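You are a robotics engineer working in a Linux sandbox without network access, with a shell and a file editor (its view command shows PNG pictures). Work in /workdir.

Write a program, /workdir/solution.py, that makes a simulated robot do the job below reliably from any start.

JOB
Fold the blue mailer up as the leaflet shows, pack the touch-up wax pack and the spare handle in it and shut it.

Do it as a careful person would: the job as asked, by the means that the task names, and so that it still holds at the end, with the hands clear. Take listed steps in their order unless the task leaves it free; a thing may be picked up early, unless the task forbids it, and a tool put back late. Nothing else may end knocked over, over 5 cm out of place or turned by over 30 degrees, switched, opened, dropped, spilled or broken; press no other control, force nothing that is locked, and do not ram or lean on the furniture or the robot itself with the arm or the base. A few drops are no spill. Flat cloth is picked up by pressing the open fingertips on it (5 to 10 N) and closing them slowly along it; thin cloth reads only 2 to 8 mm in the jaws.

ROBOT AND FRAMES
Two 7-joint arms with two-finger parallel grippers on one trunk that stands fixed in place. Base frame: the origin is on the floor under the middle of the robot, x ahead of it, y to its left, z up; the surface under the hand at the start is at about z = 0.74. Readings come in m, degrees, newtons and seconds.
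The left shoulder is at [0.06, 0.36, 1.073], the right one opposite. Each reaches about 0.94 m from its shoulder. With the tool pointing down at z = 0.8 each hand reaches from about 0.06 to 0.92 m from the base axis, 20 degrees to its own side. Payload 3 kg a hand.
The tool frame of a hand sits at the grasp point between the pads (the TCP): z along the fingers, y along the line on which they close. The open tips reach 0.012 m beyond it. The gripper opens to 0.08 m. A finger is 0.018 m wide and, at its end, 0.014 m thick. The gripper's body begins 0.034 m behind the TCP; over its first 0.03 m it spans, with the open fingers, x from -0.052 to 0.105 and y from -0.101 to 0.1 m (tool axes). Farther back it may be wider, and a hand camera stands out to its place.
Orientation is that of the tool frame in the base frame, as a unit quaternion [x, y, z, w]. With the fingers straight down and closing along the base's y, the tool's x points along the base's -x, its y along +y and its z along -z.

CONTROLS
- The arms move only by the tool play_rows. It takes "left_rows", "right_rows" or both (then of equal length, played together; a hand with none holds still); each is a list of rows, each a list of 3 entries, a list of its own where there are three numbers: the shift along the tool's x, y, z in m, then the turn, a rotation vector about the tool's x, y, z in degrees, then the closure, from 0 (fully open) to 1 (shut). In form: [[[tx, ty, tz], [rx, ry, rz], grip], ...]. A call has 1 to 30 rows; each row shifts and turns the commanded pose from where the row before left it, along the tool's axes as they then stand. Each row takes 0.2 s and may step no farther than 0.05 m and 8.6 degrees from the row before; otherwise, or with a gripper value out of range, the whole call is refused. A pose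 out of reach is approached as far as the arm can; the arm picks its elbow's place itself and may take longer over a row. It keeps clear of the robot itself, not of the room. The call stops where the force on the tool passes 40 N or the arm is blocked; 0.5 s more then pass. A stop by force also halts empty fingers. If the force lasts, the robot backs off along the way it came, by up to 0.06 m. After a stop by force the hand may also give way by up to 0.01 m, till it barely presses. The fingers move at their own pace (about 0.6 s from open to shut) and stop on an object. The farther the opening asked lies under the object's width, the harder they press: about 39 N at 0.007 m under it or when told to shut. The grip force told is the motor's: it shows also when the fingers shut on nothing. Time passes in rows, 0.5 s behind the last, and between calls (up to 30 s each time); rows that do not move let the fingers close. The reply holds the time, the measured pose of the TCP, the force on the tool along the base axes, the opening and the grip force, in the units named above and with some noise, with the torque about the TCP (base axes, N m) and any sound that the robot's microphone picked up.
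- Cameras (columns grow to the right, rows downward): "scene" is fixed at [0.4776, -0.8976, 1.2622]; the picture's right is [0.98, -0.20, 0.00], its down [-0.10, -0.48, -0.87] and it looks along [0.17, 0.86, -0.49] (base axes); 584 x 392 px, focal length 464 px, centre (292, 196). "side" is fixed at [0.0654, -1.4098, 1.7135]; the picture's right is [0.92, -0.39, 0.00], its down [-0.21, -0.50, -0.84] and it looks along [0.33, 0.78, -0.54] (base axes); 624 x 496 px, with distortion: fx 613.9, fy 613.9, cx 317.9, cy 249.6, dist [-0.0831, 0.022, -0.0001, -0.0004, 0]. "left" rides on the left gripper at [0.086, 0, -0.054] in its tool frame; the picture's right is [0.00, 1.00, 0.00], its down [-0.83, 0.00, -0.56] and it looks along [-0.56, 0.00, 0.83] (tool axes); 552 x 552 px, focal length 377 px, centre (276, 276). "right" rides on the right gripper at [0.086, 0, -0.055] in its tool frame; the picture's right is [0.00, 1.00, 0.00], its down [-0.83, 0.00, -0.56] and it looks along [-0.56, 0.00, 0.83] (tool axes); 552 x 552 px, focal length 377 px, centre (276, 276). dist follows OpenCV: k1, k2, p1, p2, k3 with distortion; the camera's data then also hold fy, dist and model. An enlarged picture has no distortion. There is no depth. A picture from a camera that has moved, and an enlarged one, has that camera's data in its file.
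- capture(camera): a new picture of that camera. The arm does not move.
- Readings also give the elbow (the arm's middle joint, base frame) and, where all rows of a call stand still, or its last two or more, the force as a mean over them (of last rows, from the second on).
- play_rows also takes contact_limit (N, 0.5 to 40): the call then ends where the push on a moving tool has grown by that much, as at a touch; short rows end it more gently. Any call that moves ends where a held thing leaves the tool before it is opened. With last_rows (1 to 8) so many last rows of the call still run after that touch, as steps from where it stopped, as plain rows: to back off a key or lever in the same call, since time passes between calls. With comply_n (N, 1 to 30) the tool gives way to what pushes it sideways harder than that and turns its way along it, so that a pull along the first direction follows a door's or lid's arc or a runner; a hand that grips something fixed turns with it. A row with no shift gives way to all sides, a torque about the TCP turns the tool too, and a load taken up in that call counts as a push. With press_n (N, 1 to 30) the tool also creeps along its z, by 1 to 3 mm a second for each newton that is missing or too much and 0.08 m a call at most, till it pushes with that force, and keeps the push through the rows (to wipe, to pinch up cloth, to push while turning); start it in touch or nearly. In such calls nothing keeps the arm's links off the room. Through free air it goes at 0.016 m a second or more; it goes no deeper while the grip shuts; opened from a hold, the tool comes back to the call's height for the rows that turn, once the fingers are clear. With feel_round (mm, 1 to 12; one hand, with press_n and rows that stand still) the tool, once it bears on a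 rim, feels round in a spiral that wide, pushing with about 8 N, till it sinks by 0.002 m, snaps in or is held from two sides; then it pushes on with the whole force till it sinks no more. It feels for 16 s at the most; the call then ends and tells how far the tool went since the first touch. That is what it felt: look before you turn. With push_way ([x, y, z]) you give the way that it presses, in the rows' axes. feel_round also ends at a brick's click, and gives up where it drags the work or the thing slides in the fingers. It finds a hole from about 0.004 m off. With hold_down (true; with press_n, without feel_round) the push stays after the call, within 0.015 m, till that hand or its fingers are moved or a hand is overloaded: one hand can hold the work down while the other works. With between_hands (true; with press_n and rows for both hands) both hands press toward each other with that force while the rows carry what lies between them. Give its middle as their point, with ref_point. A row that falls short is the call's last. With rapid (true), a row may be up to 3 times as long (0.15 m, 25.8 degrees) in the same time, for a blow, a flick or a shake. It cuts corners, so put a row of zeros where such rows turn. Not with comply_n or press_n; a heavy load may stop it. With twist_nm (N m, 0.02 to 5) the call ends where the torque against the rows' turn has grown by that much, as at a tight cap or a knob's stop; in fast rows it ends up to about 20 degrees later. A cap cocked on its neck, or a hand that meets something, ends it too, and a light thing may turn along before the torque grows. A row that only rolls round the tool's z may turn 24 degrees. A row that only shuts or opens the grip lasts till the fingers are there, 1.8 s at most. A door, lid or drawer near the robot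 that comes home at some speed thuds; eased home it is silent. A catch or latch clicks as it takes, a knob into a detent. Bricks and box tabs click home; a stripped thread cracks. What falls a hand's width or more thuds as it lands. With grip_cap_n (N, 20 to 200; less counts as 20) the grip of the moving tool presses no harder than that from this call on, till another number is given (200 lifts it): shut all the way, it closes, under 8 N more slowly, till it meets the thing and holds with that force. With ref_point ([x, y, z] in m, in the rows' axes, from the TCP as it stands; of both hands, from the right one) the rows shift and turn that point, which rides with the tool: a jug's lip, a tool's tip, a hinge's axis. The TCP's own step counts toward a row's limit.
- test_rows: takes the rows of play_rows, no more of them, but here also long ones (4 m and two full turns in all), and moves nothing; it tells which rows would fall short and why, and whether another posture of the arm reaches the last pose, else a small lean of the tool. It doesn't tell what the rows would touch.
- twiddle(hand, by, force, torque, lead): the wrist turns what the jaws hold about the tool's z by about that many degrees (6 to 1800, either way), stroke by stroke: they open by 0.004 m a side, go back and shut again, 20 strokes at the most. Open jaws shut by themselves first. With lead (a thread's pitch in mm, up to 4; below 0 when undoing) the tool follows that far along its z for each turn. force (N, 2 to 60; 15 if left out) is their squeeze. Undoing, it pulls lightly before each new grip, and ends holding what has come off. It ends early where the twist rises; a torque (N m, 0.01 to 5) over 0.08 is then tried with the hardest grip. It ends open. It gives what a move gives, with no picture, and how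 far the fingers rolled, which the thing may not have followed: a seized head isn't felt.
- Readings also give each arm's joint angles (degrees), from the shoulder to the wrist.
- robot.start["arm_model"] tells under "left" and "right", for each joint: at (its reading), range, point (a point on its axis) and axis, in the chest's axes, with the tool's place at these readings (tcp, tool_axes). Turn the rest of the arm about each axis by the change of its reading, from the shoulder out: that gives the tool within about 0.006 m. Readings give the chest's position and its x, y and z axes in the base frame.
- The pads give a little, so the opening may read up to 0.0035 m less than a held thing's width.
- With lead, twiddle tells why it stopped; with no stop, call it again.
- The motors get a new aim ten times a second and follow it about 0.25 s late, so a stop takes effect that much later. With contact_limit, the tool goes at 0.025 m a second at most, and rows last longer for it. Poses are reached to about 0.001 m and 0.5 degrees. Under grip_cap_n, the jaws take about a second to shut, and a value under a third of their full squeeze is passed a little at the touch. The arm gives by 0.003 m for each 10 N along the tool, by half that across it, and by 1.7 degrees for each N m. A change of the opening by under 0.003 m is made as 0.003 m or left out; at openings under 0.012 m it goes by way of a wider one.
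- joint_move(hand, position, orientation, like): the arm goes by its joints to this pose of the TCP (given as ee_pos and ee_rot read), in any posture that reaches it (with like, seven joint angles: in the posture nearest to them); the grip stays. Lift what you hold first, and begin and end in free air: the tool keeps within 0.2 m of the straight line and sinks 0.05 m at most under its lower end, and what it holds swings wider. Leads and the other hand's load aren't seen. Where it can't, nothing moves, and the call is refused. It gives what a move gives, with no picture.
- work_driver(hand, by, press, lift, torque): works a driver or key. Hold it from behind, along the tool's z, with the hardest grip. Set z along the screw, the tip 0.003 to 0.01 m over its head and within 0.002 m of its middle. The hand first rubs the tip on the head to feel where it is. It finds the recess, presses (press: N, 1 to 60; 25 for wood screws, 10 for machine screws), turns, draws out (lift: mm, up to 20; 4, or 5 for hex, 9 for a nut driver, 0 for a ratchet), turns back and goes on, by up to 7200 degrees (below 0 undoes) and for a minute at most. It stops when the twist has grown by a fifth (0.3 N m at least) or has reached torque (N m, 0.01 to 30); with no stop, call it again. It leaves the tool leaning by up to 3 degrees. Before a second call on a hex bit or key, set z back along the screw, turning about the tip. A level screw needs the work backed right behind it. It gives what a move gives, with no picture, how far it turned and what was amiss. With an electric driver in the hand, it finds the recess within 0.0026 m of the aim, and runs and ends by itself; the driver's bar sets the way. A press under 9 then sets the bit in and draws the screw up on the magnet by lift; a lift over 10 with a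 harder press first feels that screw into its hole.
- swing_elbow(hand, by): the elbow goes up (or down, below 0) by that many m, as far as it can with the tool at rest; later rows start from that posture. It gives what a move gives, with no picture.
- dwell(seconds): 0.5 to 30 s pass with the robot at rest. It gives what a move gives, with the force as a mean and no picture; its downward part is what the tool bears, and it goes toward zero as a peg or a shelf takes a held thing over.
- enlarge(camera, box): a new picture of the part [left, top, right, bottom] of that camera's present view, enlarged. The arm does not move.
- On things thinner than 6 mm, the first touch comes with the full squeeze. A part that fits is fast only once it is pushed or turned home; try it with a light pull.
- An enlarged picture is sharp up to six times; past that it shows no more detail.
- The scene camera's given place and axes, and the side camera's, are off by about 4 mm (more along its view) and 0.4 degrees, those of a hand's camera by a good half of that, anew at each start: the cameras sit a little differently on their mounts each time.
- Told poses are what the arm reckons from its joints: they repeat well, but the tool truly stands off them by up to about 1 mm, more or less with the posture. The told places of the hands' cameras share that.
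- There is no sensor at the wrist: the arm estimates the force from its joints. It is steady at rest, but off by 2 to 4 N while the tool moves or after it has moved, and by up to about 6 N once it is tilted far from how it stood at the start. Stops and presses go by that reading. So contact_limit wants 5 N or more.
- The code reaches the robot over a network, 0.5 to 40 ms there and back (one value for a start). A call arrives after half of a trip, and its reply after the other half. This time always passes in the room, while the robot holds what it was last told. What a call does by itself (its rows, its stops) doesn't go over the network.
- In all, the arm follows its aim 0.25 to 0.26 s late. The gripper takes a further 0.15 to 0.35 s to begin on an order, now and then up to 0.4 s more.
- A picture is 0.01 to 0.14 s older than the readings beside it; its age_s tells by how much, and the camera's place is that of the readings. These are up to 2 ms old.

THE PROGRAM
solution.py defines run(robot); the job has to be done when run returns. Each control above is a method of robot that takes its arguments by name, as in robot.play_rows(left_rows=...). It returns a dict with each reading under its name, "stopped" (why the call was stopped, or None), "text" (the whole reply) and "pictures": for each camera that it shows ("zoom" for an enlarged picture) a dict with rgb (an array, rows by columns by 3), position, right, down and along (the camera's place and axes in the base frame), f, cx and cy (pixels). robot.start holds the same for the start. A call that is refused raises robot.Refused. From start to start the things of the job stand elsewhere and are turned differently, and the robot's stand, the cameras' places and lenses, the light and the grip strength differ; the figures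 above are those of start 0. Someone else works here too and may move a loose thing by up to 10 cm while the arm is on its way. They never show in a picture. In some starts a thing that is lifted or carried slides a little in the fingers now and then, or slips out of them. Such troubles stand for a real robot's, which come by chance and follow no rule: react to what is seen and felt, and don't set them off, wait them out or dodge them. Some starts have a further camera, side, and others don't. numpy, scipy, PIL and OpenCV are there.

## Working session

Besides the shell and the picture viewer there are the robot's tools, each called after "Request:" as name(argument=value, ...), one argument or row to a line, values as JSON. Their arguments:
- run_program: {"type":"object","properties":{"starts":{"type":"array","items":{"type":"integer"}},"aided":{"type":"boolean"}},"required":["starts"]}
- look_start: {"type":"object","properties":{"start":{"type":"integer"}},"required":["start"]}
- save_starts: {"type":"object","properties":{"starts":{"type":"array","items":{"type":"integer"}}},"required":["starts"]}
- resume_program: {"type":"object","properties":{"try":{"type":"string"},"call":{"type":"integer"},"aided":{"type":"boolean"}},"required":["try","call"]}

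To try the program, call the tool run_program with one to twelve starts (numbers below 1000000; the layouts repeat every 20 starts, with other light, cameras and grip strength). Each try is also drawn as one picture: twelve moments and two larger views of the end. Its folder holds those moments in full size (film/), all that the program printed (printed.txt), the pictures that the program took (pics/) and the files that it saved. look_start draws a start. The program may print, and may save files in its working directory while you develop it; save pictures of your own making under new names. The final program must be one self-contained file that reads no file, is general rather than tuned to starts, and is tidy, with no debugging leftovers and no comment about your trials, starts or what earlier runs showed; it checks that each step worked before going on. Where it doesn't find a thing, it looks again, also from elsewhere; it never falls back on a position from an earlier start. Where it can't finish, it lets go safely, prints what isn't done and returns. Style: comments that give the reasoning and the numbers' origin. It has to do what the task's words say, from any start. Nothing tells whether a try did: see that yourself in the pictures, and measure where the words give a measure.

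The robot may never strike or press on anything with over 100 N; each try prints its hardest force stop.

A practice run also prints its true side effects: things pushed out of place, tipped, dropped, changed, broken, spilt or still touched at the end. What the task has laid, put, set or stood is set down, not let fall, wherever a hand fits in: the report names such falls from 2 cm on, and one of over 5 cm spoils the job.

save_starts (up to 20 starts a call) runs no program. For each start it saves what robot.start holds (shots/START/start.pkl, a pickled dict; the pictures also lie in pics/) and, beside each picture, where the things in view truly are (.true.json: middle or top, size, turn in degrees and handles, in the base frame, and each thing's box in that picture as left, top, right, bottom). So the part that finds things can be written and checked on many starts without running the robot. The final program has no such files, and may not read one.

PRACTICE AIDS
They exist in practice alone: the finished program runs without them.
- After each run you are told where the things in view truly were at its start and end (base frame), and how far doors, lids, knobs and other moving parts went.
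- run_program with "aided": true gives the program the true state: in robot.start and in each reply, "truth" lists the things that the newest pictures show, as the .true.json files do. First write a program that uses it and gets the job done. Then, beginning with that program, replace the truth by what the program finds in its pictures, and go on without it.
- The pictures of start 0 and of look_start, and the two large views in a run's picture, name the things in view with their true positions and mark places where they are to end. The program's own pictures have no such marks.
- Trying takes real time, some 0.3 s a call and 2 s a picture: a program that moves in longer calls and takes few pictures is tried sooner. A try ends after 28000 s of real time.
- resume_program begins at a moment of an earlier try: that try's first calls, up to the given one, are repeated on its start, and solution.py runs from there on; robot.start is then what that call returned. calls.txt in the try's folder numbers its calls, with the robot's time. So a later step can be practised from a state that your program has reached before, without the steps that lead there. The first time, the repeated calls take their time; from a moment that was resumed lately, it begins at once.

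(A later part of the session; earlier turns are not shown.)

View /workdir/runs/091_start311/film.png

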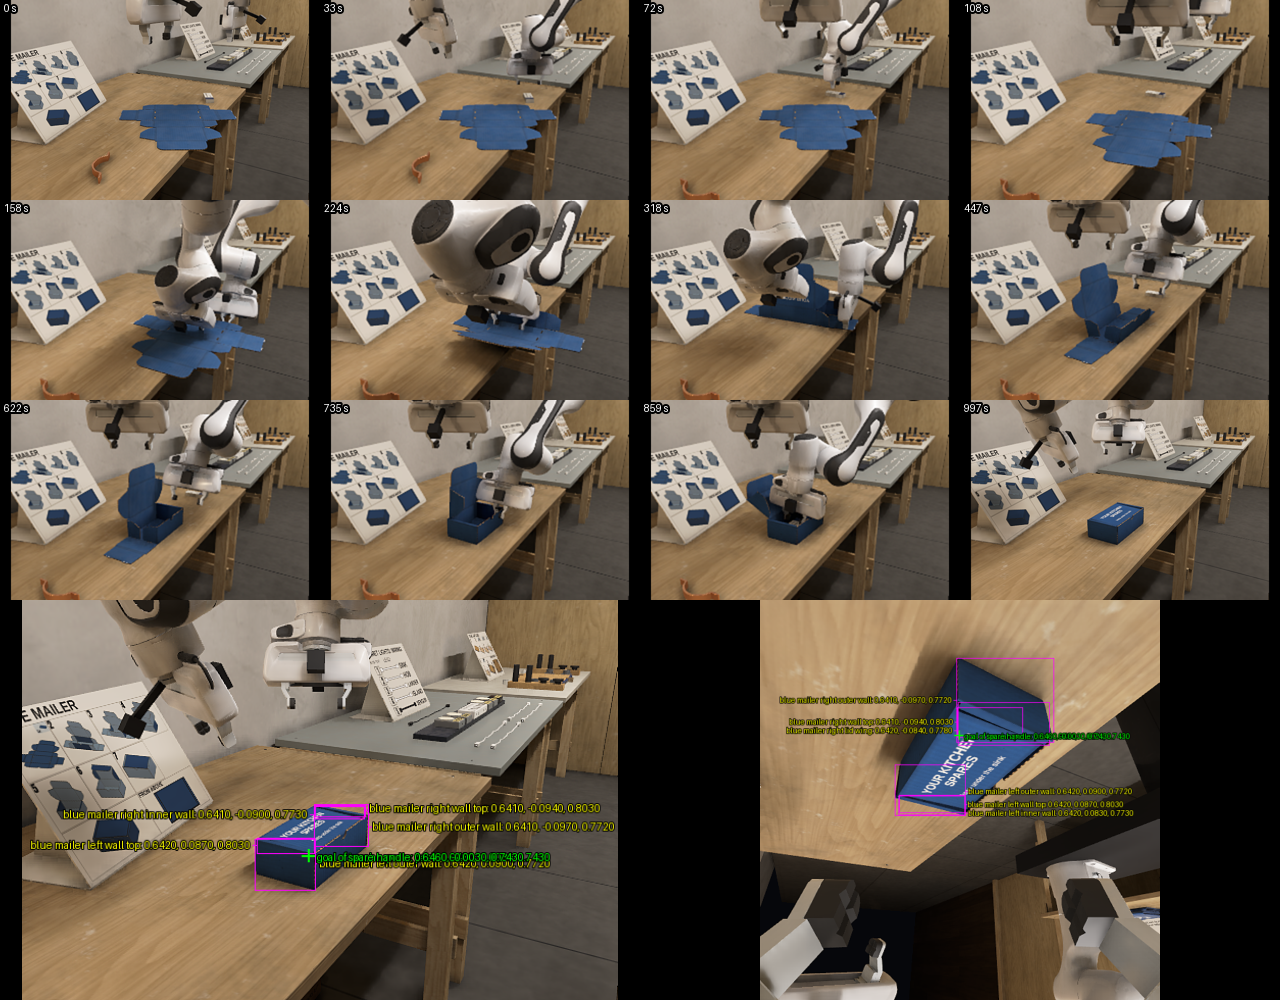

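View /workdir/runs/091_start316/film.png

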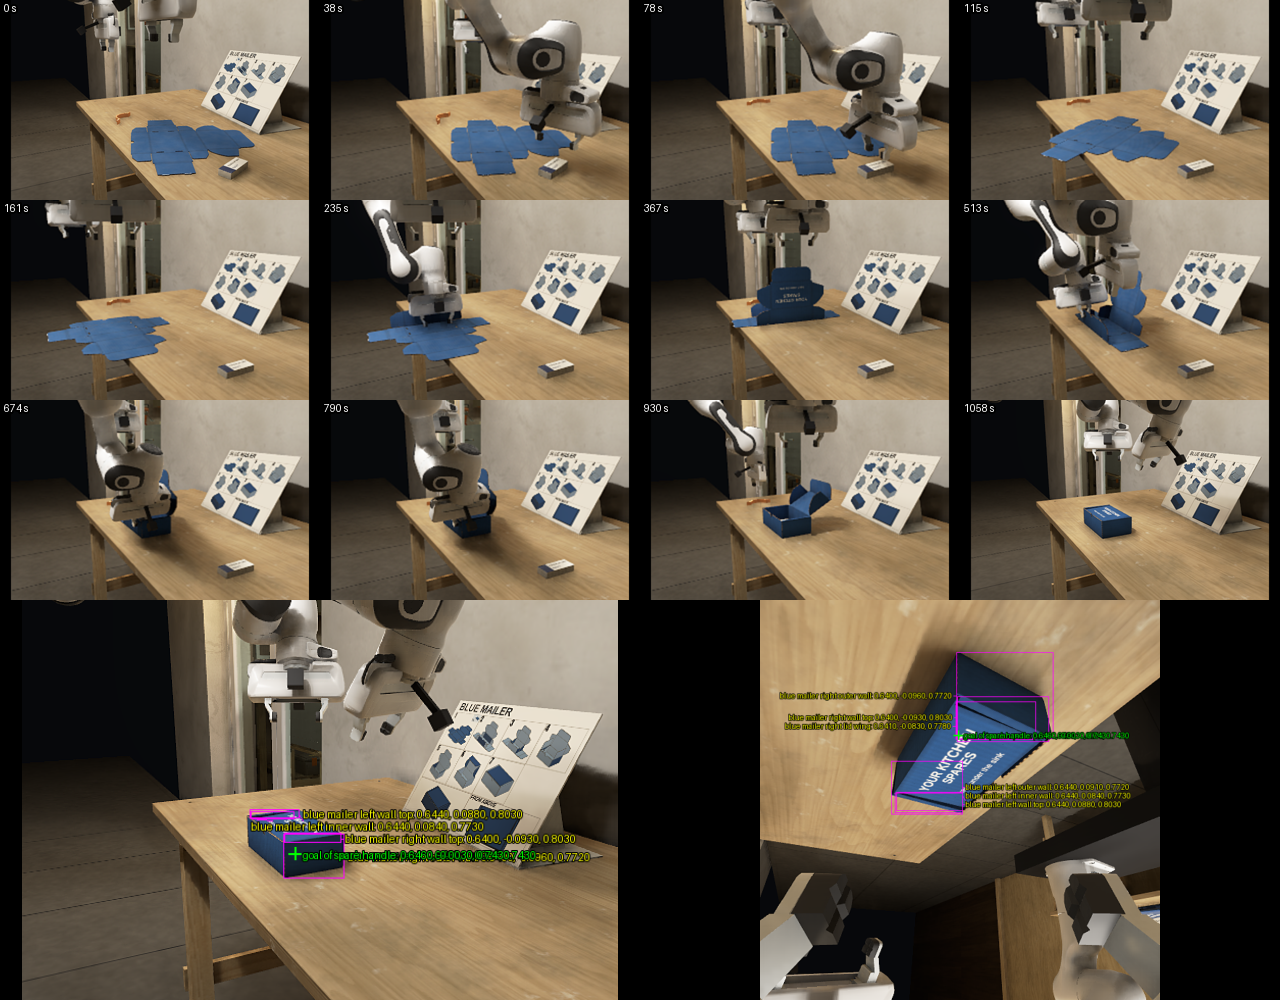

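```bash
cd /workdir && python3 - <<'E'
from PIL import Image, ImageDraw
import glob
W,H=438,294
out=Image.new('RGB',(W*4,H*3))
for k,s in enumerate(range(310,320)):
    f=sorted(glob.glob(f'runs/091_start{s}/film/*.png'))[-1]
    im=Image.open(f).convert('RGB').resize((W,H),Image.LANCZOS)
    ImageDraw.Draw(im).text((5,5),str(s),fill=(255,255,0))
    out.paste(im,((k%4)*W,(k//4)*H))
out.save('view/ends091.png')
E
head -c 6000 runs/091_start314/calls.txt; ls runs/091_start314/pics | head -40
```

```text
1 2.8 s play_rows
2 4.1 s joint_move
3 5.7 s play_rows
4 6.4 s joint_move
5 7.4 s dwell
6 7.5 s capture
7 8.5 s dwell
8 8.6 s capture
9 12.1 s play_rows
10 15.7 s play_rows
11 16.4 s joint_move
12 17.4 s dwell
13 17.5 s capture
14 18.5 s dwell
15 18.6 s capture
16 22.5 s play_rows
17 23.2 s play_rows
18 24.1 s joint_move
19 26.6 s play_rows
20 27.8 s joint_move
21 28.8 s dwell
22 28.9 s capture
23 29.9 s dwell
24 29.9 s capture
25 37.0 s play_rows
26 38.1 s dwell
27 38.1 s capture
28 39.2 s play_rows
29 40.5 s play_rows
30 42.0 s play_rows
31 43.2 s play_rows
32 44.4 s play_rows
33 45.6 s play_rows
34 47.5 s play_rows
35 49.0 s play_rows
36 50.6 s play_rows
37 52.1 s play_rows
38 57.4 s play_rows
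39 58.5 s dwell
40 58.5 s capture
41 59.9 s play_rows
42 61.3 s play_rows
43 62.8 s play_rows
44 63.7 s play_rows
45 65.0 s play_rows
46 65.7 s play_rows
47 66.7 s play_rows
48 69.0 s play_rows
49 70.5 s play_rows
50 71.3 s play_rows
51 73.6 s play_rows
52 74.9 s play_rows
53 75.7 s play_rows
54 78.4 s play_rows
55 79.4 s joint_move
56 81.3 s play_rows
57 82.1 s joint_move
58 83.2 s dwell
59 83.2 s capture
60 84.3 s dwell
61 84.3 s capture
62 87.9 s play_rows
63 89.2 s joint_move
64 92.7 s play_rows
65 93.6 s joint_move
66 94.6 s dwell
67 94.7 s capture
68 95.7 s dwell
69 95.7 s capture
70 99.8 s play_rows
71 100.5 s play_rows
72 101.5 s dwell
73 101.6 s capture
74 102.9 s play_rows
75 103.9 s play_rows
76 105.3 s play_rows
77 106.9 s play_rows
78 108.0 s play_rows
79 109.2 s play_rows
80 109.9 s play_rows
81 111.0 s play_rows
82 113.4 s play_rows
83 115.1 s play_rows
84 115.8 s play_rows
85 118.7 s play_rows
86 122.3 s play_rows
87 123.2 s joint_move
88 124.2 s dwell
89 124.2 s capture
90 125.3 s dwell
91 125.3 s capture
92 128.9 s play_rows
93 132.4 s play_rows
94 133.3 s joint_move
95 134.3 s dwell
96 134.4 s capture
97 135.4 s dwell
98 135.5 s capture
99 139.7 s play_rows
100 140.7 s dwell
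101 140.7 s capture
102 142.1 s play_rows
103 143.4 s play_rows
104 144.9 s play_rows
105 145.9 s play_rows
106 146.8 s play_rows
107 147.6 s play_rows
108 148.7 s play_rows
109 151.0 s play_rows
110 152.6 s play_rows
111 155.5 s play_rows
112 156.2 s play_rows
113 157.2 s joint_move
114 160.8 s play_rows
115 161.5 s play_rows
116 162.3 s joint_move
117 163.3 s dwell
118 163.4 s capture
119 164.4 s dwell
120 164.5 s capture
121 168.0 s play_rows
122 169.3 s joint_move
123 172.9 s play_rows
124 173.8 s joint_move
125 174.8 s dwell
126 174.8 s capture
127 175.9 s dwell
128 175.9 s capture
129 180.1 s play_rows
130 180.8 s play_rows
131 181.8 s dwell
132 181.9 s capture
133 183.2 s play_rows
134 185.1 s play_rows
135 186.6 s play_rows
136 187.7 s play_rows
137 189.2 s play_rows
138 190.1 s play_rows
139 194.2 s play_rows
140 195.8 s play_rows
141 196.9 s play_rows
142 198.5 s play_rows
143 203.2 s play_rows
144 203.9 s play_rows
145 205.6 s joint_move
146 206.6 s dwell
147 206.6 s capture
148 207.7 s dwell
149 207.7 s capture
150 209.9 s play_rows
151 211.8 s play_rows
152 212.5 s play_rows
153 213.5 s dwell
154 213.6 s capture
155 214.6 s dwell
156 214.7 s capture
157 216.0 s play_rows
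158 217.4 s play_rows
159 218.7 s play_rows
160 222.4 s play_rows
161 223.6 s play_rows
162 225.5 s play_rows
163 227.9 s play_rows
164 228.6 s play_rows
165 231.9 s play_rows
166 233.9 s joint_move
167 234.9 s dwell
168 234.9 s capture
169 236.0 s dwell
170 236.0 s capture
171 237.7 s play_rows
172 240.2 s play_rows
173 241.7 s play_rows
174 242.7 s dwell
175 242.7 s capture
176 243.8 s dwell
177 243.8 s capture
178 245.3 s play_rows
179 246.7 s play_rows
180 248.0 s play_rows
181 248.9 s play_rows
182 250.1 s play_rows
183 252.0 s play_rows
184 253.9 s play_rows
185 254.7 s play_rows
186 256.6 s play_rows
187 257.4 s joint_move
188 258.4 s dwell
189 258.5 s capture
190 259.5 s dwell
191 259.6 s capture
192 266.2 s play_rows
193 267.1 s play_rows
194 267.9 s play_rows
195 268.9 s dwell
196 269.0 s capture
197 270.6 s play_rows
198 271.5 s play_rows
199 272.2 s play_rows
200 273.0 s play_rows
201 273.7 s play_rows
202 274.7 s dwell
203 274.8 s capture
204 281.4 s play_rows
205 282.1 s play_rows
206 282.8 s play_rows
207 286.0 s play_rows
208 292.5 s play_rows
209 294.7 s play_rows
210 298.2 s dwell
211 300.7 s play_rows
212 301.7 s play_rows
213 303.6 s play_rows
214 310.1 s play_rows
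215 310.9 s play_rows
216 312.3 s joint_move
217 318.7 s play_rows
218 319.4 s play_rows
219 320.2 s joint_move
220 321.2 s dwell
221 321.2 s capture
222 322.3 s dwell
223 322.3 s capture
224 323.9 s dwell
225 323.9 s capture
226 325.0 s dwell
227 325.1 s capture
228 328.3 s play_rows
229 329.0 s play_rows
230 330.1 s dwell
231 330.1 s capture
232 331.7 s play_rows
233 332.6 s play_rows
234 333.4 s play_rows
235 334.1 s play_rows
236 334.8 s play_rows
237 335.9 s dwell
238 335.9 s capture
239 342.5 s play_rows
240 343.2 s play_rows
241 344.0 s play_rows
242 347.1 s play_rows
243 353.3 s play_rows
244 355.4 s play_rows
245 361.5 s play_rows
246 362.2 s play_rows
247 363.3 s dwell
248 363.3 s capture
249 365.9 s play_rows
250 368.6 s play_rows
251 369.4 s play_rows
252 370.4 s dwell
253 370.4 s capture
254 371.5 s dwell
255 371.5 s capture
256 376.5 s play_rows
257 377.2 s play_rows
258 378.2 s dwell
259 378.3 s capture
260 379.1 s play_rows
261 381.7 s play_rows
262 383.0 s play_rows
263 384.2 s play_rows
264 385.2 s play_rows
265 388.1 s play_rows
266 391.0 s play_rows
267 392.5 s play_rows
268 394.5 s play_rows
269 399.2 s play_rows
270 400.0 s play_rows
271 401.1 s joint_move
272 402.8 s play_rows
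273 403.6 s play_rows
274 404.6 s dwell
275 404.6 s capture
276 405.7 s dwell
277 405.7 s capture
278 409.8 s play_rows
279 410.9 s dwell
280 410.9 s capture
281 413.7 s play_rows
282 414.7 s play_rows
283 415.4 s play_rows
284 416.1 s play_rows
285 416.9 s play_rows
286 417.6 s play_rows
287 418.4 s play_rows
288 419.1 s play_rows
289 420.1 s dwell
290 420.2 s capture
291 427.6 s play_rows
292 428.9 s play_rows
293 429.6 s play_rows
294 430.7 s play_000_left.json
000_left.png
000_right.json
000_right.png
000_scene.json
000_scene.png
000_side.json
000_side.png
007_left.json
007_left.png
009_right.json
009_right.png
016_left.json
016_left.png
018_right.json
018_right.png
027_left.json
027_left.png
029_right.json
029_right.png
033_right.json
033_right.png
049_left.json
049_left.png
072_left.json
072_left.png
074_right.json
074_right.png
082_left.json
082_left.png
084_right.json
084_right.png
089_left.json
089_left.png
108_left.json
108_left.png
111_right.json
111_right.png
117_left.json
117_left.png
```

View /workdir/view/ends091.png

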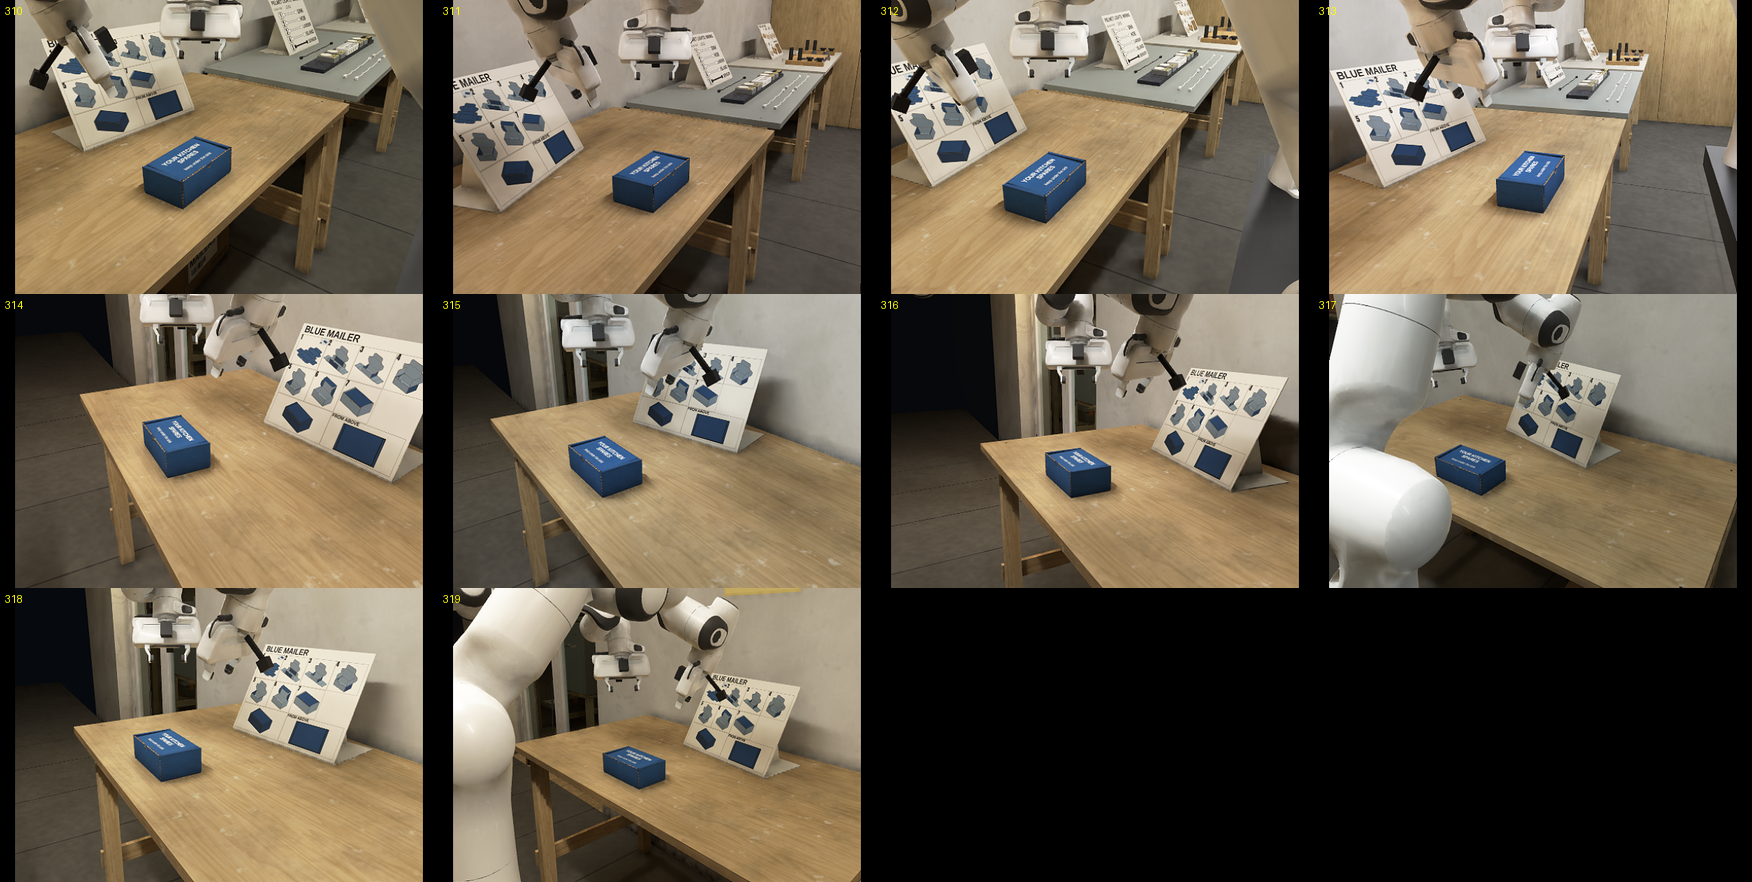

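```bash
cd /workdir && ls src && grep -n "jaws missed" -B75 -A30 src/*.py | cut -c1-190 | sed 's/^src\///' | head -220
```

```text
1_base.py
2_arms.py
3_model.py
4_vision.py
5_table.py
6_poses.py
7_job.py
8_run.py
7_job.py-140-            with suppress(Trouble):
7_job.py-141-                arms.move(h, Pose(arms.aim[h].p + 70 * way, R, None), step=8)
7_job.py-142-                return arms.approach(h, arms.raised(h, 265))
7_job.py-143-
7_job.py-144-    def let_go(self):
7_job.py-145-        """Put back what is being carried and get the hands out of whatever they are in, the holder last."""
7_job.py-146-        arms = self.arms
7_job.py-147-        if arms.carrying:
7_job.py-148-            with suppress(Trouble):
7_job.py-149-                self.put_back(arms.carrying)
7_job.py-150-        for h in sorted(SIDE, key=lambda h: h == self.holder):
7_job.py-151-            if arms.aim[h].p[2] < TABLE + 260 and h != arms.carrying:
7_job.py-152-                self.back_out(h)
7_job.py-153-        self.holder = self.clamped = None
7_job.py-154-
7_job.py-155-    def attempt(self, what, step, *args):
7_job.py-156-        """Each step looks, works, looks again and raises Trouble if it hasn't got there; it then gets another go."""
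7_job.py-157-        for _ in range(7):
7_job.py-158-            try:
7_job.py-159-                return step(*args)
7_job.py-160-            except (Trouble, self.robot.Refused) as trouble:
7_job.py-161-                print(f'{what}: {trouble}')
7_job.py-162-                with suppress(Trouble, self.robot.Refused):
7_job.py-163-                    self.let_go()
7_job.py-164-        raise Trouble(what)
7_job.py-165-
7_job.py-166-    def expect(self, angles):
7_job.py-167-        """Note how creases should stand after the work that follows; the next look measures them, whatever happens."""
7_job.py-168-        self.mailer, self.unsure = self.mailer.bent(angles), tuple(angles)
7_job.py-169-
7_job.py-170-    def check(self, name, least):
7_job.py-171-        self.look()
7_job.py-172-        if self.mailer.angles[name] < least:
7_job.py-173-            self.look(name, thorough=True)
7_job.py-174-        if self.mailer.angles[name] < least:
7_job.py-175-            raise Trouble(f'it stands at {self.mailer.angles[name]:.0f} degrees only')
7_job.py-176-
7_job.py-177-    # -------------------------------------------------------------------------------------------------------- the items
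7_job.py-178-
7_job.py-179-    def straddle(self, item, grasp_of):
7_job.py-180-        """Bring the open jaws round an item, in the pose grasp_of(hand, place); returns the hand."""
7_job.py-181-        arms = self.arms
7_job.py-182-        lie, frame = self.locate(item)
7_job.py-183-        h = nearer_hand(frame.c)
7_job.py-184-        self.places[item] = None
7_job.py-185-        gap = np.inf
7_job.py-186-        for _ in range(5):
7_job.py-187-            grasp = grasp_of(h, Place(lie, frame))
7_job.py-188-            if grasp is None:
7_job.py-189-                raise Trouble(f'the {item} is out of reach')
7_job.py-190-            hover = grasp._replace(p=grasp.p - 70 * grasp.R[:, 2], g=80)
7_job.py-191-            self.travel(h, hover) if arms.error(h, hover)[0] > 60 else arms.approach(h, hover)
7_job.py-192-            if gap < 4:             # two looks in a row agree
7_job.py-193-                break
7_job.py-194-            view = self.shoot(h)
7_job.py-195-            if view.washed_out and item == HANDLE:      # from here only its bright top shows, and that is clipped
7_job.py-196-                break
7_job.py-197-            seen = find_item(item, [view], self.mailer, np.linalg.norm(MAP - frame.c[:2], axis=2) < 140, lie)
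7_job.py-198-            if seen is None:
7_job.py-199-                raise Trouble(f'the {item} is not where it was')
7_job.py-200-            if not seen.lie.grip and abs(wrap(seen.frame.yaw - frame.yaw)) > 90:       # its two ends look alike
7_job.py-201-                seen = Place(seen.lie, Frame(*seen.frame.c[:2], seen.frame.yaw + 180))
7_job.py-202-            gap = seen.frame.gap(frame) if seen.lie is lie else np.inf
7_job.py-203-            lie, frame = seen
7_job.py-204-        else:
7_job.py-205-            raise Trouble(f'the {item} does not lie still')
7_job.py-206-        arms.move(h, grasp._replace(p=grasp.p - 25 * grasp.R[:, 2]), step=12)
7_job.py-207-        arms.feel(h, grasp)
7_job.py-208-        self.taken = lie, frame, grasp._replace(g=None)
7_job.py-209-        return h
7_job.py-210-
7_job.py-211-    def pick(self, item, grasp_of):
7_job.py-212-        """Take an item from the table; returns the hand."""
7_job.py-213-        h = self.straddle(item, grasp_of)
7_job.py-214-        if not self.arms.nip(h, self.taken[0].width, grip_cap_n=SQUEEZE[item]):
7_job.py:215:            raise Trouble(f'the jaws missed the {item}')
7_job.py-216-        self.arms.carrying = self.used = h
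7_job.py-217-        return h
7_job.py-218-
7_job.py-219-    def carry_item(self, h, *poses, **options):
7_job.py-220-        arms, lie = self.arms, self.taken[0]
7_job.py-221-        try:
7_job.py-222-            arms.move(h, *poses, **options)
7_job.py-223-        except Trouble:
7_job.py-224-            arms.wait(1)            # jaws that have lost their load need this long to shut
7_job.py-225-            raise
7_job.py-226-        finally:
7_job.py-227-            if arms.width(h) < lie.width / 2:
7_job.py-228-                arms.carrying = None
7_job.py-229-        if not arms.carrying:
7_job.py-230-            raise Trouble(f'the {lie.item} slipped out')
7_job.py-231-
7_job.py-232-    def put_down(self, h, *poses):
7_job.py-233-        """Take the item the last of its way by feel, and let go of it wherever that ends."""
7_job.py-234-        arms = self.arms
7_job.py-235-        with suppress(Trouble):
7_job.py-236-            arms.feel(h, *poses)
7_job.py-237-        arms.carrying = None
7_job.py-238-        arms.grip(h, self.taken[0].width + 8, grip_cap_n=200)
7_job.py-239-        p, R, _ = arms.aim[h]
7_job.py-240-        arms.move(h, Pose(p - 45 * R[:, 2], R, None), step=10)
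7_job.py-241-
7_job.py-242-    def put_back(self, h):
7_job.py-243-        lie, frame, grasp = self.taken
7_job.py-244-        over_box = np.linalg.norm((self.arms.aim[h].p - self.mailer.frame.c)[:2]) < 250
7_job.py-245-        now = self.arms.raised(h, 150 if over_box else grasp.p[2] - TABLE + 25)
--
7_job.py-317-        to be pressed on. 'square': the front wall faces the robot, and each hand has one side."""
7_job.py-318-        s = self.near
7_job.py-319-        if name == 'square':
7_job.py-320-            return Frame(np.clip(self.edge + 150, 600, 640), 0, -90)
7_job.py-321-        if name == 'edge':
7_job.py-322-            return Frame(self.edge + 35, s * 60, 90 + s * 87)
7_job.py-323-        # Inland the far strip's end gets as far as the leaflet may stand, so take a place where it lies on bare table.
7_job.py-324-        end = block(-s * steps(180, 231, CELL), steps(-57, 57, CELL), (0,))
7_job.py-325-        return max((Frame(self.edge + 203, s * y, 90 + s * 80) for y in (100, 70, 40, 10, -20)),
7_job.py-326-                   key=lambda M: round(sample(self.top.astype(np.float32), cells(M.out(end))).mean(), 2))
7_job.py-327-
7_job.py-328-    def slide_blank(self, goal):
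7_job.py-329-        """One stretch of the flat blank's way."""
7_job.py-330-        arms, M = self.arms, self.mailer.frame
7_job.py-331-        plan = plan_cage(M, goal)
7_job.py-332-        if plan is None:
7_job.py-333-            return self.drag_blank(goal)
7_job.py-334-        corners, goal = plan
7_job.py-335-        middle = M.toward(goal, 0.5).yaw
7_job.py-336-        az = {h: min((0, 90, 180, 270), key=lambda a: abs(wrap(middle + a - SIDE[h] * 120))) for h in SIDE}
7_job.py-337-
7_job.py-338-        def poses(frame, gap, z):
7_job.py-339-            return {h: cage_pose(frame, corners[h], az[h], gap, z) for h in SIDE}
7_job.py-340-
7_job.py-341-        arms.move_together(poses(M, 8, 280))
7_job.py-342-        arms.move_together(poses(M, 8, 70))
7_job.py-343-        for h in SIDE:
7_job.py-344-            arms.settle(h)
7_job.py-345-        # Both cameras now see the blank from close by; it may have been moved while the hands were on their way.
7_job.py-346-        views = [self.shoot(h) for h in SIDE]
7_job.py-347-        seen = refine(self.mailer, views, {}, spans=(8, 5))
7_job.py-348-        if agreement(seen, views) < 0.35 or seen.frame.gap(M) > 8:
7_job.py-349-            raise Trouble('the mailer has been moved')
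7_job.py-350-        arms.move_together(poses(M, 8, 20), step=15)
7_job.py-351-        # The tips glide 0.8 from the card's edges and nearly halfway up them: a tip that touches the table sticks.
7_job.py-352-        arms.move_together(poses(M, 8, 1.4), step=5, contact_limit=10)
7_job.py-353-        arms.move_together(poses(M, 0.8, 1.4), step=3)
7_job.py-354-        count = int(np.ceil(max(abs(wrap(goal.yaw - M.yaw)) / 3, np.linalg.norm(goal.c - M.c) / 10)))
7_job.py-355-        way = [poses(M.toward(goal, k / count), 0.8, 1.4) for k in range(1, count + 1)]
7_job.py-356-        arms.play({h: [pose[h] for pose in way] for h in SIDE})
7_job.py-357-        self.mailer.frame = goal
7_job.py-358-        arms.move_together(poses(goal, 6, 1.4), step=3)
7_job.py-359-        arms.move_together(poses(goal, 6, 265))
7_job.py-360-
7_job.py-361-    def drag_blank(self, goal):
7_job.py-362-        """Where no pair of corners is in reach, fingertips pressed lightly on the blank draw it nearer by friction.
7_job.py-363-        It follows them by about 0.6 of their way."""
7_job.py-364-        arms, M = self.arms, self.mailer.frame
7_job.py-365-        at = M.out((0, 45, 3))
7_job.py-366-        h = nearer_hand(at)
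7_job.py-367-        pose = grasp_pose(h, at, [180], 0)
7_job.py-368-        if pose is None:
7_job.py-369-            raise Trouble('the blank is out of reach')
7_job.py-370-        way = (goal.c - M.c) * min(1, 90 / np.linalg.norm(goal.c - M.c))
7_job.py-371-
7_job.py-372-        def pose_at(z):
7_job.py-373-            return pose._replace(p=touch(at + vec(0, 0, z - 1.5), vec(0, 0, 1), pose.R))
7_job.py-374-
7_job.py-375-        self.travel(h, pose_at(25))
7_job.py-376-        arms.press(h, pose_at, 7)
7_job.py-377-        arms.move(h, arms.aim[h]._replace(p=arms.aim[h].p + way), step=5)
7_job.py-378-        self.mailer.frame = Frame(*(M.c + 0.6 * way)[:2], M.yaw)
7_job.py-379-        arms.move(h, arms.raised(h, 100))
7_job.py-380-
7_job.py-381-    def clamp(self, x, lean, upright=True):
7_job.py-382-        """Hold the box by its front wall at x; upright: stand the wall up at 88 degrees, as the side walls need it."""
7_job.py-383-        arms, h = self.arms, HAND_AT[np.sign(x)]
7_job.py-384-        self.travel(h, clamp_lane(self.mailer, x, lean, 110))
7_job.py-385-        planned = self.mailer           # measured by both cameras, and so better than what one of them sees now
7_job.py-386-        self.confirm(h)
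7_job.py-387-        self.mailer = planned
7_job.py-388-        arms.move(h, clamp_lane(self.mailer, x, lean, 85))
7_job.py-389-        arms.feel(h, clamp_lane(self.mailer, x, lean, 47), clamp_pose(self.mailer, x, lean))
7_job.py-390-        self.clamped = x, lean
7_job.py-391-        if not arms.nip(h, 3):
7_job.py:392:            raise Trouble('the jaws missed the front wall')
7_job.py-393-        if upright:
7_job.py-394-            self.mailer = self.mailer.bent({'front': 88})
7_job.py-395-            arms.move(h, clamp_pose(self.mailer, x, lean), turn=4)
7_job.py-396-
7_job.py-397-    def release(self):
7_job.py-398-        arms, h = self.arms, self.holder
7_job.py-399-        if self.clamped:
7_job.py-400-            lane = [clamp_lane(self.mailer, *self.clamped, z) for z in (47, 150)]
7_job.py-401-            arms.grip(h, lane[0].g)
7_job.py-402-            arms.move(h, *lane, step=20)
7_job.py-403-        elif h:
7_job.py-404-            arms.move(h, arms.raised(h, 150), step=20)
7_job.py-405-        self.holder = self.clamped = None
7_job.py-406-
7_job.py-407-    def hold_wall(self, x, lean):
7_job.py-408-        """Make sure that the front wall is clamped at x, and measure the box as it is held."""
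7_job.py-409-        if not self.clamped or self.clamped[0] != x:
7_job.py-410-            self.release()
7_job.py-411-            self.look('front')
7_job.py-412-            self.clamp(x, lean)
7_job.py-413-        return self.look()
7_job.py-414-
7_job.py-415-    def bring(self, name, aside=0):
7_job.py-416-        """Take the mailer to a station, or that far left of it: caged while it is flat, then by the front wall."""
7_job.py-417-        goal = self.station(name)
7_job.py-418-        goal.c[1] += aside
7_job.py-419-        for _ in range(6):
7_job.py-420-            M = self.look()
7_job.py-421-            if M.gap(goal, 270) < 11:           # the tuck flap's corner is 270 out and has 14 to spare at the edge
7_job.py-422-                return M
--
7_job.py-619-            arms.feel(h, astride)
7_job.py-620-        self.mailer = self.mailer.bent({('top', s): 56})
7_job.py-621-        self.expect({('outer', s): 82, ('inner', s): 65})           # what it springs back to if it is let go
7_job.py-622-        way = (*range(0, 89, 4), *range(90, 180, 6), *range(180, 247, 3))
7_job.py-623-        arms.move(h, *[side_roll(M, s, a) for a in way if a >= total])
7_job.py-624-        arms.move(h, *[pinch_pose(M, s, *pose) for pose in
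```

```bash
cd /workdir && cat build.py | head -80; grep -n "def nip" -A28 src/2_arms.py; grep -n "class Lie" -B3 -A45 src/*.py | cut -c1-200 | head -120; cat src/8_run.py
```

```text
#!/usr/bin/env python3
"""build.py [final] [until=N] [from=RUN:STEP] [hook=STEP:code]"""
import sys,glob,pickle,zlib,base64,py_compile
src=''.join(open(f).read() for f in sorted(glob.glob('/workdir/src/[1-8]_*.py')))
if 'final' not in sys.argv:
    opt={}
    for a in sys.argv[1:]:
        k,v=a.split('=',1)
        if k=='until': opt['until']=int(v)
        if k=='watch': opt['watch']=[int(x) for x in v.split(',')]
        if k=='cam': opt['cam']=v
        if k=='hook': s,c=v.split(':',1); opt.setdefault('hooks',{})[int(s)]=open(c).read() if c.endswith('.py') else c
        if k=='from':
            r,s=v.split(':'); a=r.split('_'); d=glob.glob('/workdir/runs/%03d_%s'%(int(a[0]),'start'+a[1] if len(a)>1 else '*'))[0]
            n,st=pickle.load(open(d+'/states.pkl','rb'))[int(s)]
            opt.update(step=int(s),call=n,state=base64.b64encode(zlib.compress(pickle.dumps(st))).decode())
            print('resume',d.split('/')[-1],'call',n)
    src+='\n_OPT = %r\n'%opt+open('/workdir/dev/tail.py').read()
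open('/workdir/solution.py','w').write(src); py_compile.compile('/workdir/solution.py',doraise=True)
122:    def nip(self, h, width, **options):
123-        """Shut the jaws on a thing of that width, and tell whether it is there. They stop just short of it first:
124-        pads that hit thin card at full pace bite in and don't let go of it. A smaller step than 3 mm isn't made."""
125-        self.grip(h, width + 4.3)
126-        self.grip(h, width + 0.7)
127-        self.grip(h, 0, **options)
128-        return abs(self.width(h) - width) < 1.6 + width / 15
129-
130-    def raised(self, h, height):
131-        """The hand's aim, taken up till the TCP is at least that high over the table."""
132-        p, R, g = self.aim[h]
133-        return Pose(vec(p[0], p[1], max(p[2], TABLE + height)), R, g)
134-
135-    def wait(self, seconds):
136-        self.note(self.robot.dwell(seconds=seconds))
137-
138-    def lift_elbow(self, h):
139-        """A long turn of the hand leaves the elbow hanging inward, where it bars the other arm's way."""
140-        if self.reading[h + '_joint angles'][2] < -25:
141-            self.note(self.robot.swing_elbow(hand=h, by=0.2))
142-
143-    def unwind(self, h):
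144-        """The elbow drifts aside from move to move; put it back over the line to the hand. Free air only."""
145-        if abs(self.reading[h + '_joint angles'][2] - 10) < 8:
146-            return
147-        p, R, _ = self.aim[h]
148-        inward = -SIDE[h] * bearing(p[:2] - shoulder(h))
149-        like = [inward - 10, 8, 10, 120, 0, 50, SIDE[h] * attitude(h, R)[0] + inward - 181]
150-        try:
def run(robot):
    job = Job(robot)
    plan = list(job.plan())
    for done, step in enumerate(plan):
        try:
            job.attempt(*step)
        except (Trouble, robot.Refused):
            print('Not done: ' + ', '.join(what for what, *_ in plan[done:]))
            return
    print('The mailer is folded, packed and shut.')
```

```bash
cd /workdir && sed -n 242,312p src/7_job.py; grep -n "def grasp_pose" -A40 src/6_poses.py; grep -n "def item_grasp" -A40 src/*.py; cat p.py
```

```text
    def put_back(self, h):
        lie, frame, grasp = self.taken
        over_box = np.linalg.norm((self.arms.aim[h].p - self.mailer.frame.c)[:2]) < 250
        now = self.arms.raised(h, 150 if over_box else grasp.p[2] - TABLE + 25)
        self.carry_item(h, now, grasp._replace(p=vec(*grasp.p[:2], now.p[2])),
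                        grasp._replace(p=grasp.p + vec(0, 0, 20)), step=15)
        self.put_down(h, grasp)
        self.places[lie.item] = Place(lie, frame)

    def clearance(self):
        """Map of how far each cell is from the room that the work needs: the strip in which the box is folded, with
        the low sweep of the leaning hands beside it, and the way of the flat blank to the table's edge."""
        x, y = MAP[..., 0] - self.edge, abs(MAP[..., 1])
        free = ~((y < 375) | ((x < 90) & (y < 470))).astype(bool)
        if not any(self.mailer.angles.values()):
            for part in steps(0, 1, 0.05):
                points = cells(self.mailer.frame.toward(self.station('edge'), part).out(BLANK.point))
                column, row = np.clip(points, 0, np.array(free.shape[::-1]) - 1).astype(int).T
                free[row, column] = False
        return cv2.distanceTransform(free.astype(np.uint8), cv2.DIST_L2, 3) * CELL

    def draw_nearer(self, item):
        """Slide an item that is too far out to lift 80 nearer; farther in, the wrist could not keep up the lean."""
        arms = self.arms
        h = self.straddle(item, end_grasp)
        arms.grip(h, 0, grip_cap_n=SQUEEZE[item])
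        p, R, _ = arms.aim[h]
        p = p + vec(*(shoulder(h) - p[:2]), 0) * 80 / reach(h, p)
        arms.move(h, Pose(p, R, None), step=8)
        arms.grip(h, self.taken[0].width + 44, grip_cap_n=200)
        arms.move(h, arms.raised(h, 100), step=20)

    def handy(self, item, grasp_of):
        """Whether an item can be taken in that way."""
        place = self.locate(item)
        return grasp_of(nearer_hand(place.frame.c), place) is not None

    def park(self, item):
        """Set an item aside, lengthwise to the robot, unless it is both handy for packing and out of the way."""
        for _ in range(2):
            if not self.handy(item, middle_grasp):
                self.draw_nearer(item)
        (lie, frame), clearance = self.locate(item), self.clearance()
        if self.handy(item, box_grasp) and sample(clearance, cells(frame.out(lie.solids))).min() > 12:
            return
        h, bare = nearer_hand(frame.c), self.top.copy()
        for other, place in self.places.items():
            if place is not None and other != item:
                bare &= np.linalg.norm(MAP - place.frame.c[:2], axis=2) > 100
        bare |= (np.linalg.norm(MAP - frame.c[:2], axis=2) < 70) & (MAP[..., 0] > self.edge + 30)
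        fits = cv2.erode((bare & (clearance > 15)).astype(np.uint8), np.ones((51, 15), np.uint8)) > 0
        fits &= (np.linalg.norm(MAP - shoulder(h), axis=2) < 730) & (MAP[..., 1] * SIDE[h] > 0)
        if not fits.any():
            raise Trouble(f'there is no room to set the {item} aside')
        # Nearest to where it lies, but rather inward than out toward the table's end.
        cost = np.linalg.norm(MAP - frame.c[:2], axis=2) + 2 * abs(MAP[..., 1])
        spot = MAP.reshape(-1, 2)[np.where(fits, cost, np.inf).argmin()]
        h = self.pick(item, middle_grasp)
        lie, frame, (p, R, _) = self.taken
        turn = wrap(2 * -frame.yaw) / 2
        if not -45 < SIDE[h] * (attitude(h, R)[0] + turn) < 245:
            turn -= 180 * np.sign(turn)
        goal = Frame(*spot, frame.yaw + turn)
        down = Pose(goal.c + rz(turn) @ (p - frame.c) + vec(0, 0, 1), rz(turn) @ R, None)
        # It travels 25 mm up: clear of the card and of the other item, and no harm is done if it slips.
        above = down._replace(p=down.p + vec(0, 0, 25))
        self.carry_item(h, Pose(p + vec(0, 0, 25), R, None), above, step=15)
        self.put_down(h, down)
        self.places[item] = Place(lie, goal)

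    # ------------------------------------------------------------------------------------------------ moving the mailer
200:def grasp_pose(h, at, choices, g, most=30):
201-    """The jaws, g apart, round the point `at` with the camera at one of these azimuths: upright, or leaning as little
202-    as the reach asks, and rather along the thing than across it, which would tilt the pads. None if it is out of reach.
203-    The hand leans by `most` at the most, and by 30 toward its camera, which then comes down to 15 over the table."""
204-    options = []
205-    for az in choices:
206-        turn = (SIDE[h] * az + 75) % 360 - 75
207-        for along in range(-most, 31, 5):
208-            for across in (-10, -5, 0, 5, 10):
209-                R = rz(az) @ ry(along) @ rx(across) @ hand(0)
210-                # An outstretched arm can't help the last joint out by swinging its elbow, so that has less range.
211-                if -45 - min(along, 0) / 2 < turn < 245 and reach(h, at - 190 * R[:, 2]) < 780:
212-                    options.append((abs(along) + 3 * abs(across) + abs(turn - 120) / 40, len(options), R))
213-    if not options:
214-        return None
215-    R = min(options)[2]
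216-    lowest = at[2] - abs(R[2, :2]) @ (9, g / 2 + 14)            # a corner of a fingertip; it must stay off the table
217-    return Pose(at + vec(0, 0, max(0, TABLE + 1.5 - lowest)) - R @ vec(*TIP), R, g)
218-
219-
220-def middle_grasp(h, place, choices=(0, 180), bite=DEEP):
221-    """The pose for lifting an item, or None. choices are the camera's azimuths in the item's frame."""
222-    lie, frame = place
223-    return grasp_pose(h, frame.out((0, lie.grip, hang(lie, bite))), np.add(choices, frame.yaw), lie.width + 20)
224-
225-
226-def box_grasp(h, place):
227-    """For the box the hand must be upright, so that the item hangs level, and the bow of a lying handle must point away
228-    from the robot once the camera is on the arm's side."""
229-    pose = middle_grasp(h, place, (90 - 90 * SIDE[h],) if place.lie.grip else (0, 180), SHALLOW)
230-    return pose if pose and pose.R[2, 2] < -0.999 else None
231-
232-
233-def end_grasp(h, place):
234-    """The pose that reaches farthest, or None: a pinch of the item's near end, leaning by up to 45 degrees. If need be
235-    the hand stands askew, and then farther from the end, so that both pads meet the item and turn it as they shut."""
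236-    lie, frame = place
237-    corners = lie.solids.reshape(-1, 3)
238-    end = corners[corners[:, 0] > corners[:, 0].max() - 1]
239-    (x, y, _), z = end.mean(0), end[:, 2].max() - SHALLOW
240-    for askew in (0, 15, 30, 45):
#!/usr/bin/env python3
"""p.py cols w RUN:k ... raw hand pictures by shot number"""
from off import *
ims=[]
for a in sys.argv[3:]:
    r,k=a.split(':'); fs=[f for f in sorted(glob.glob(rundir(r)+'/pics/*.png'),key=lambda f:int(os.path.basename(f).split('_')[0])) if '/000_' not in f and f[-8:-4] in('left','ight')]
    im=cv2.imread(fs[int(k)]); cv2.putText(im,a,(4,22),0,0.8,(0,255,255),2); ims.append(im)
tile(ims,int(sys.argv[1]),int(sys.argv[2]))
```

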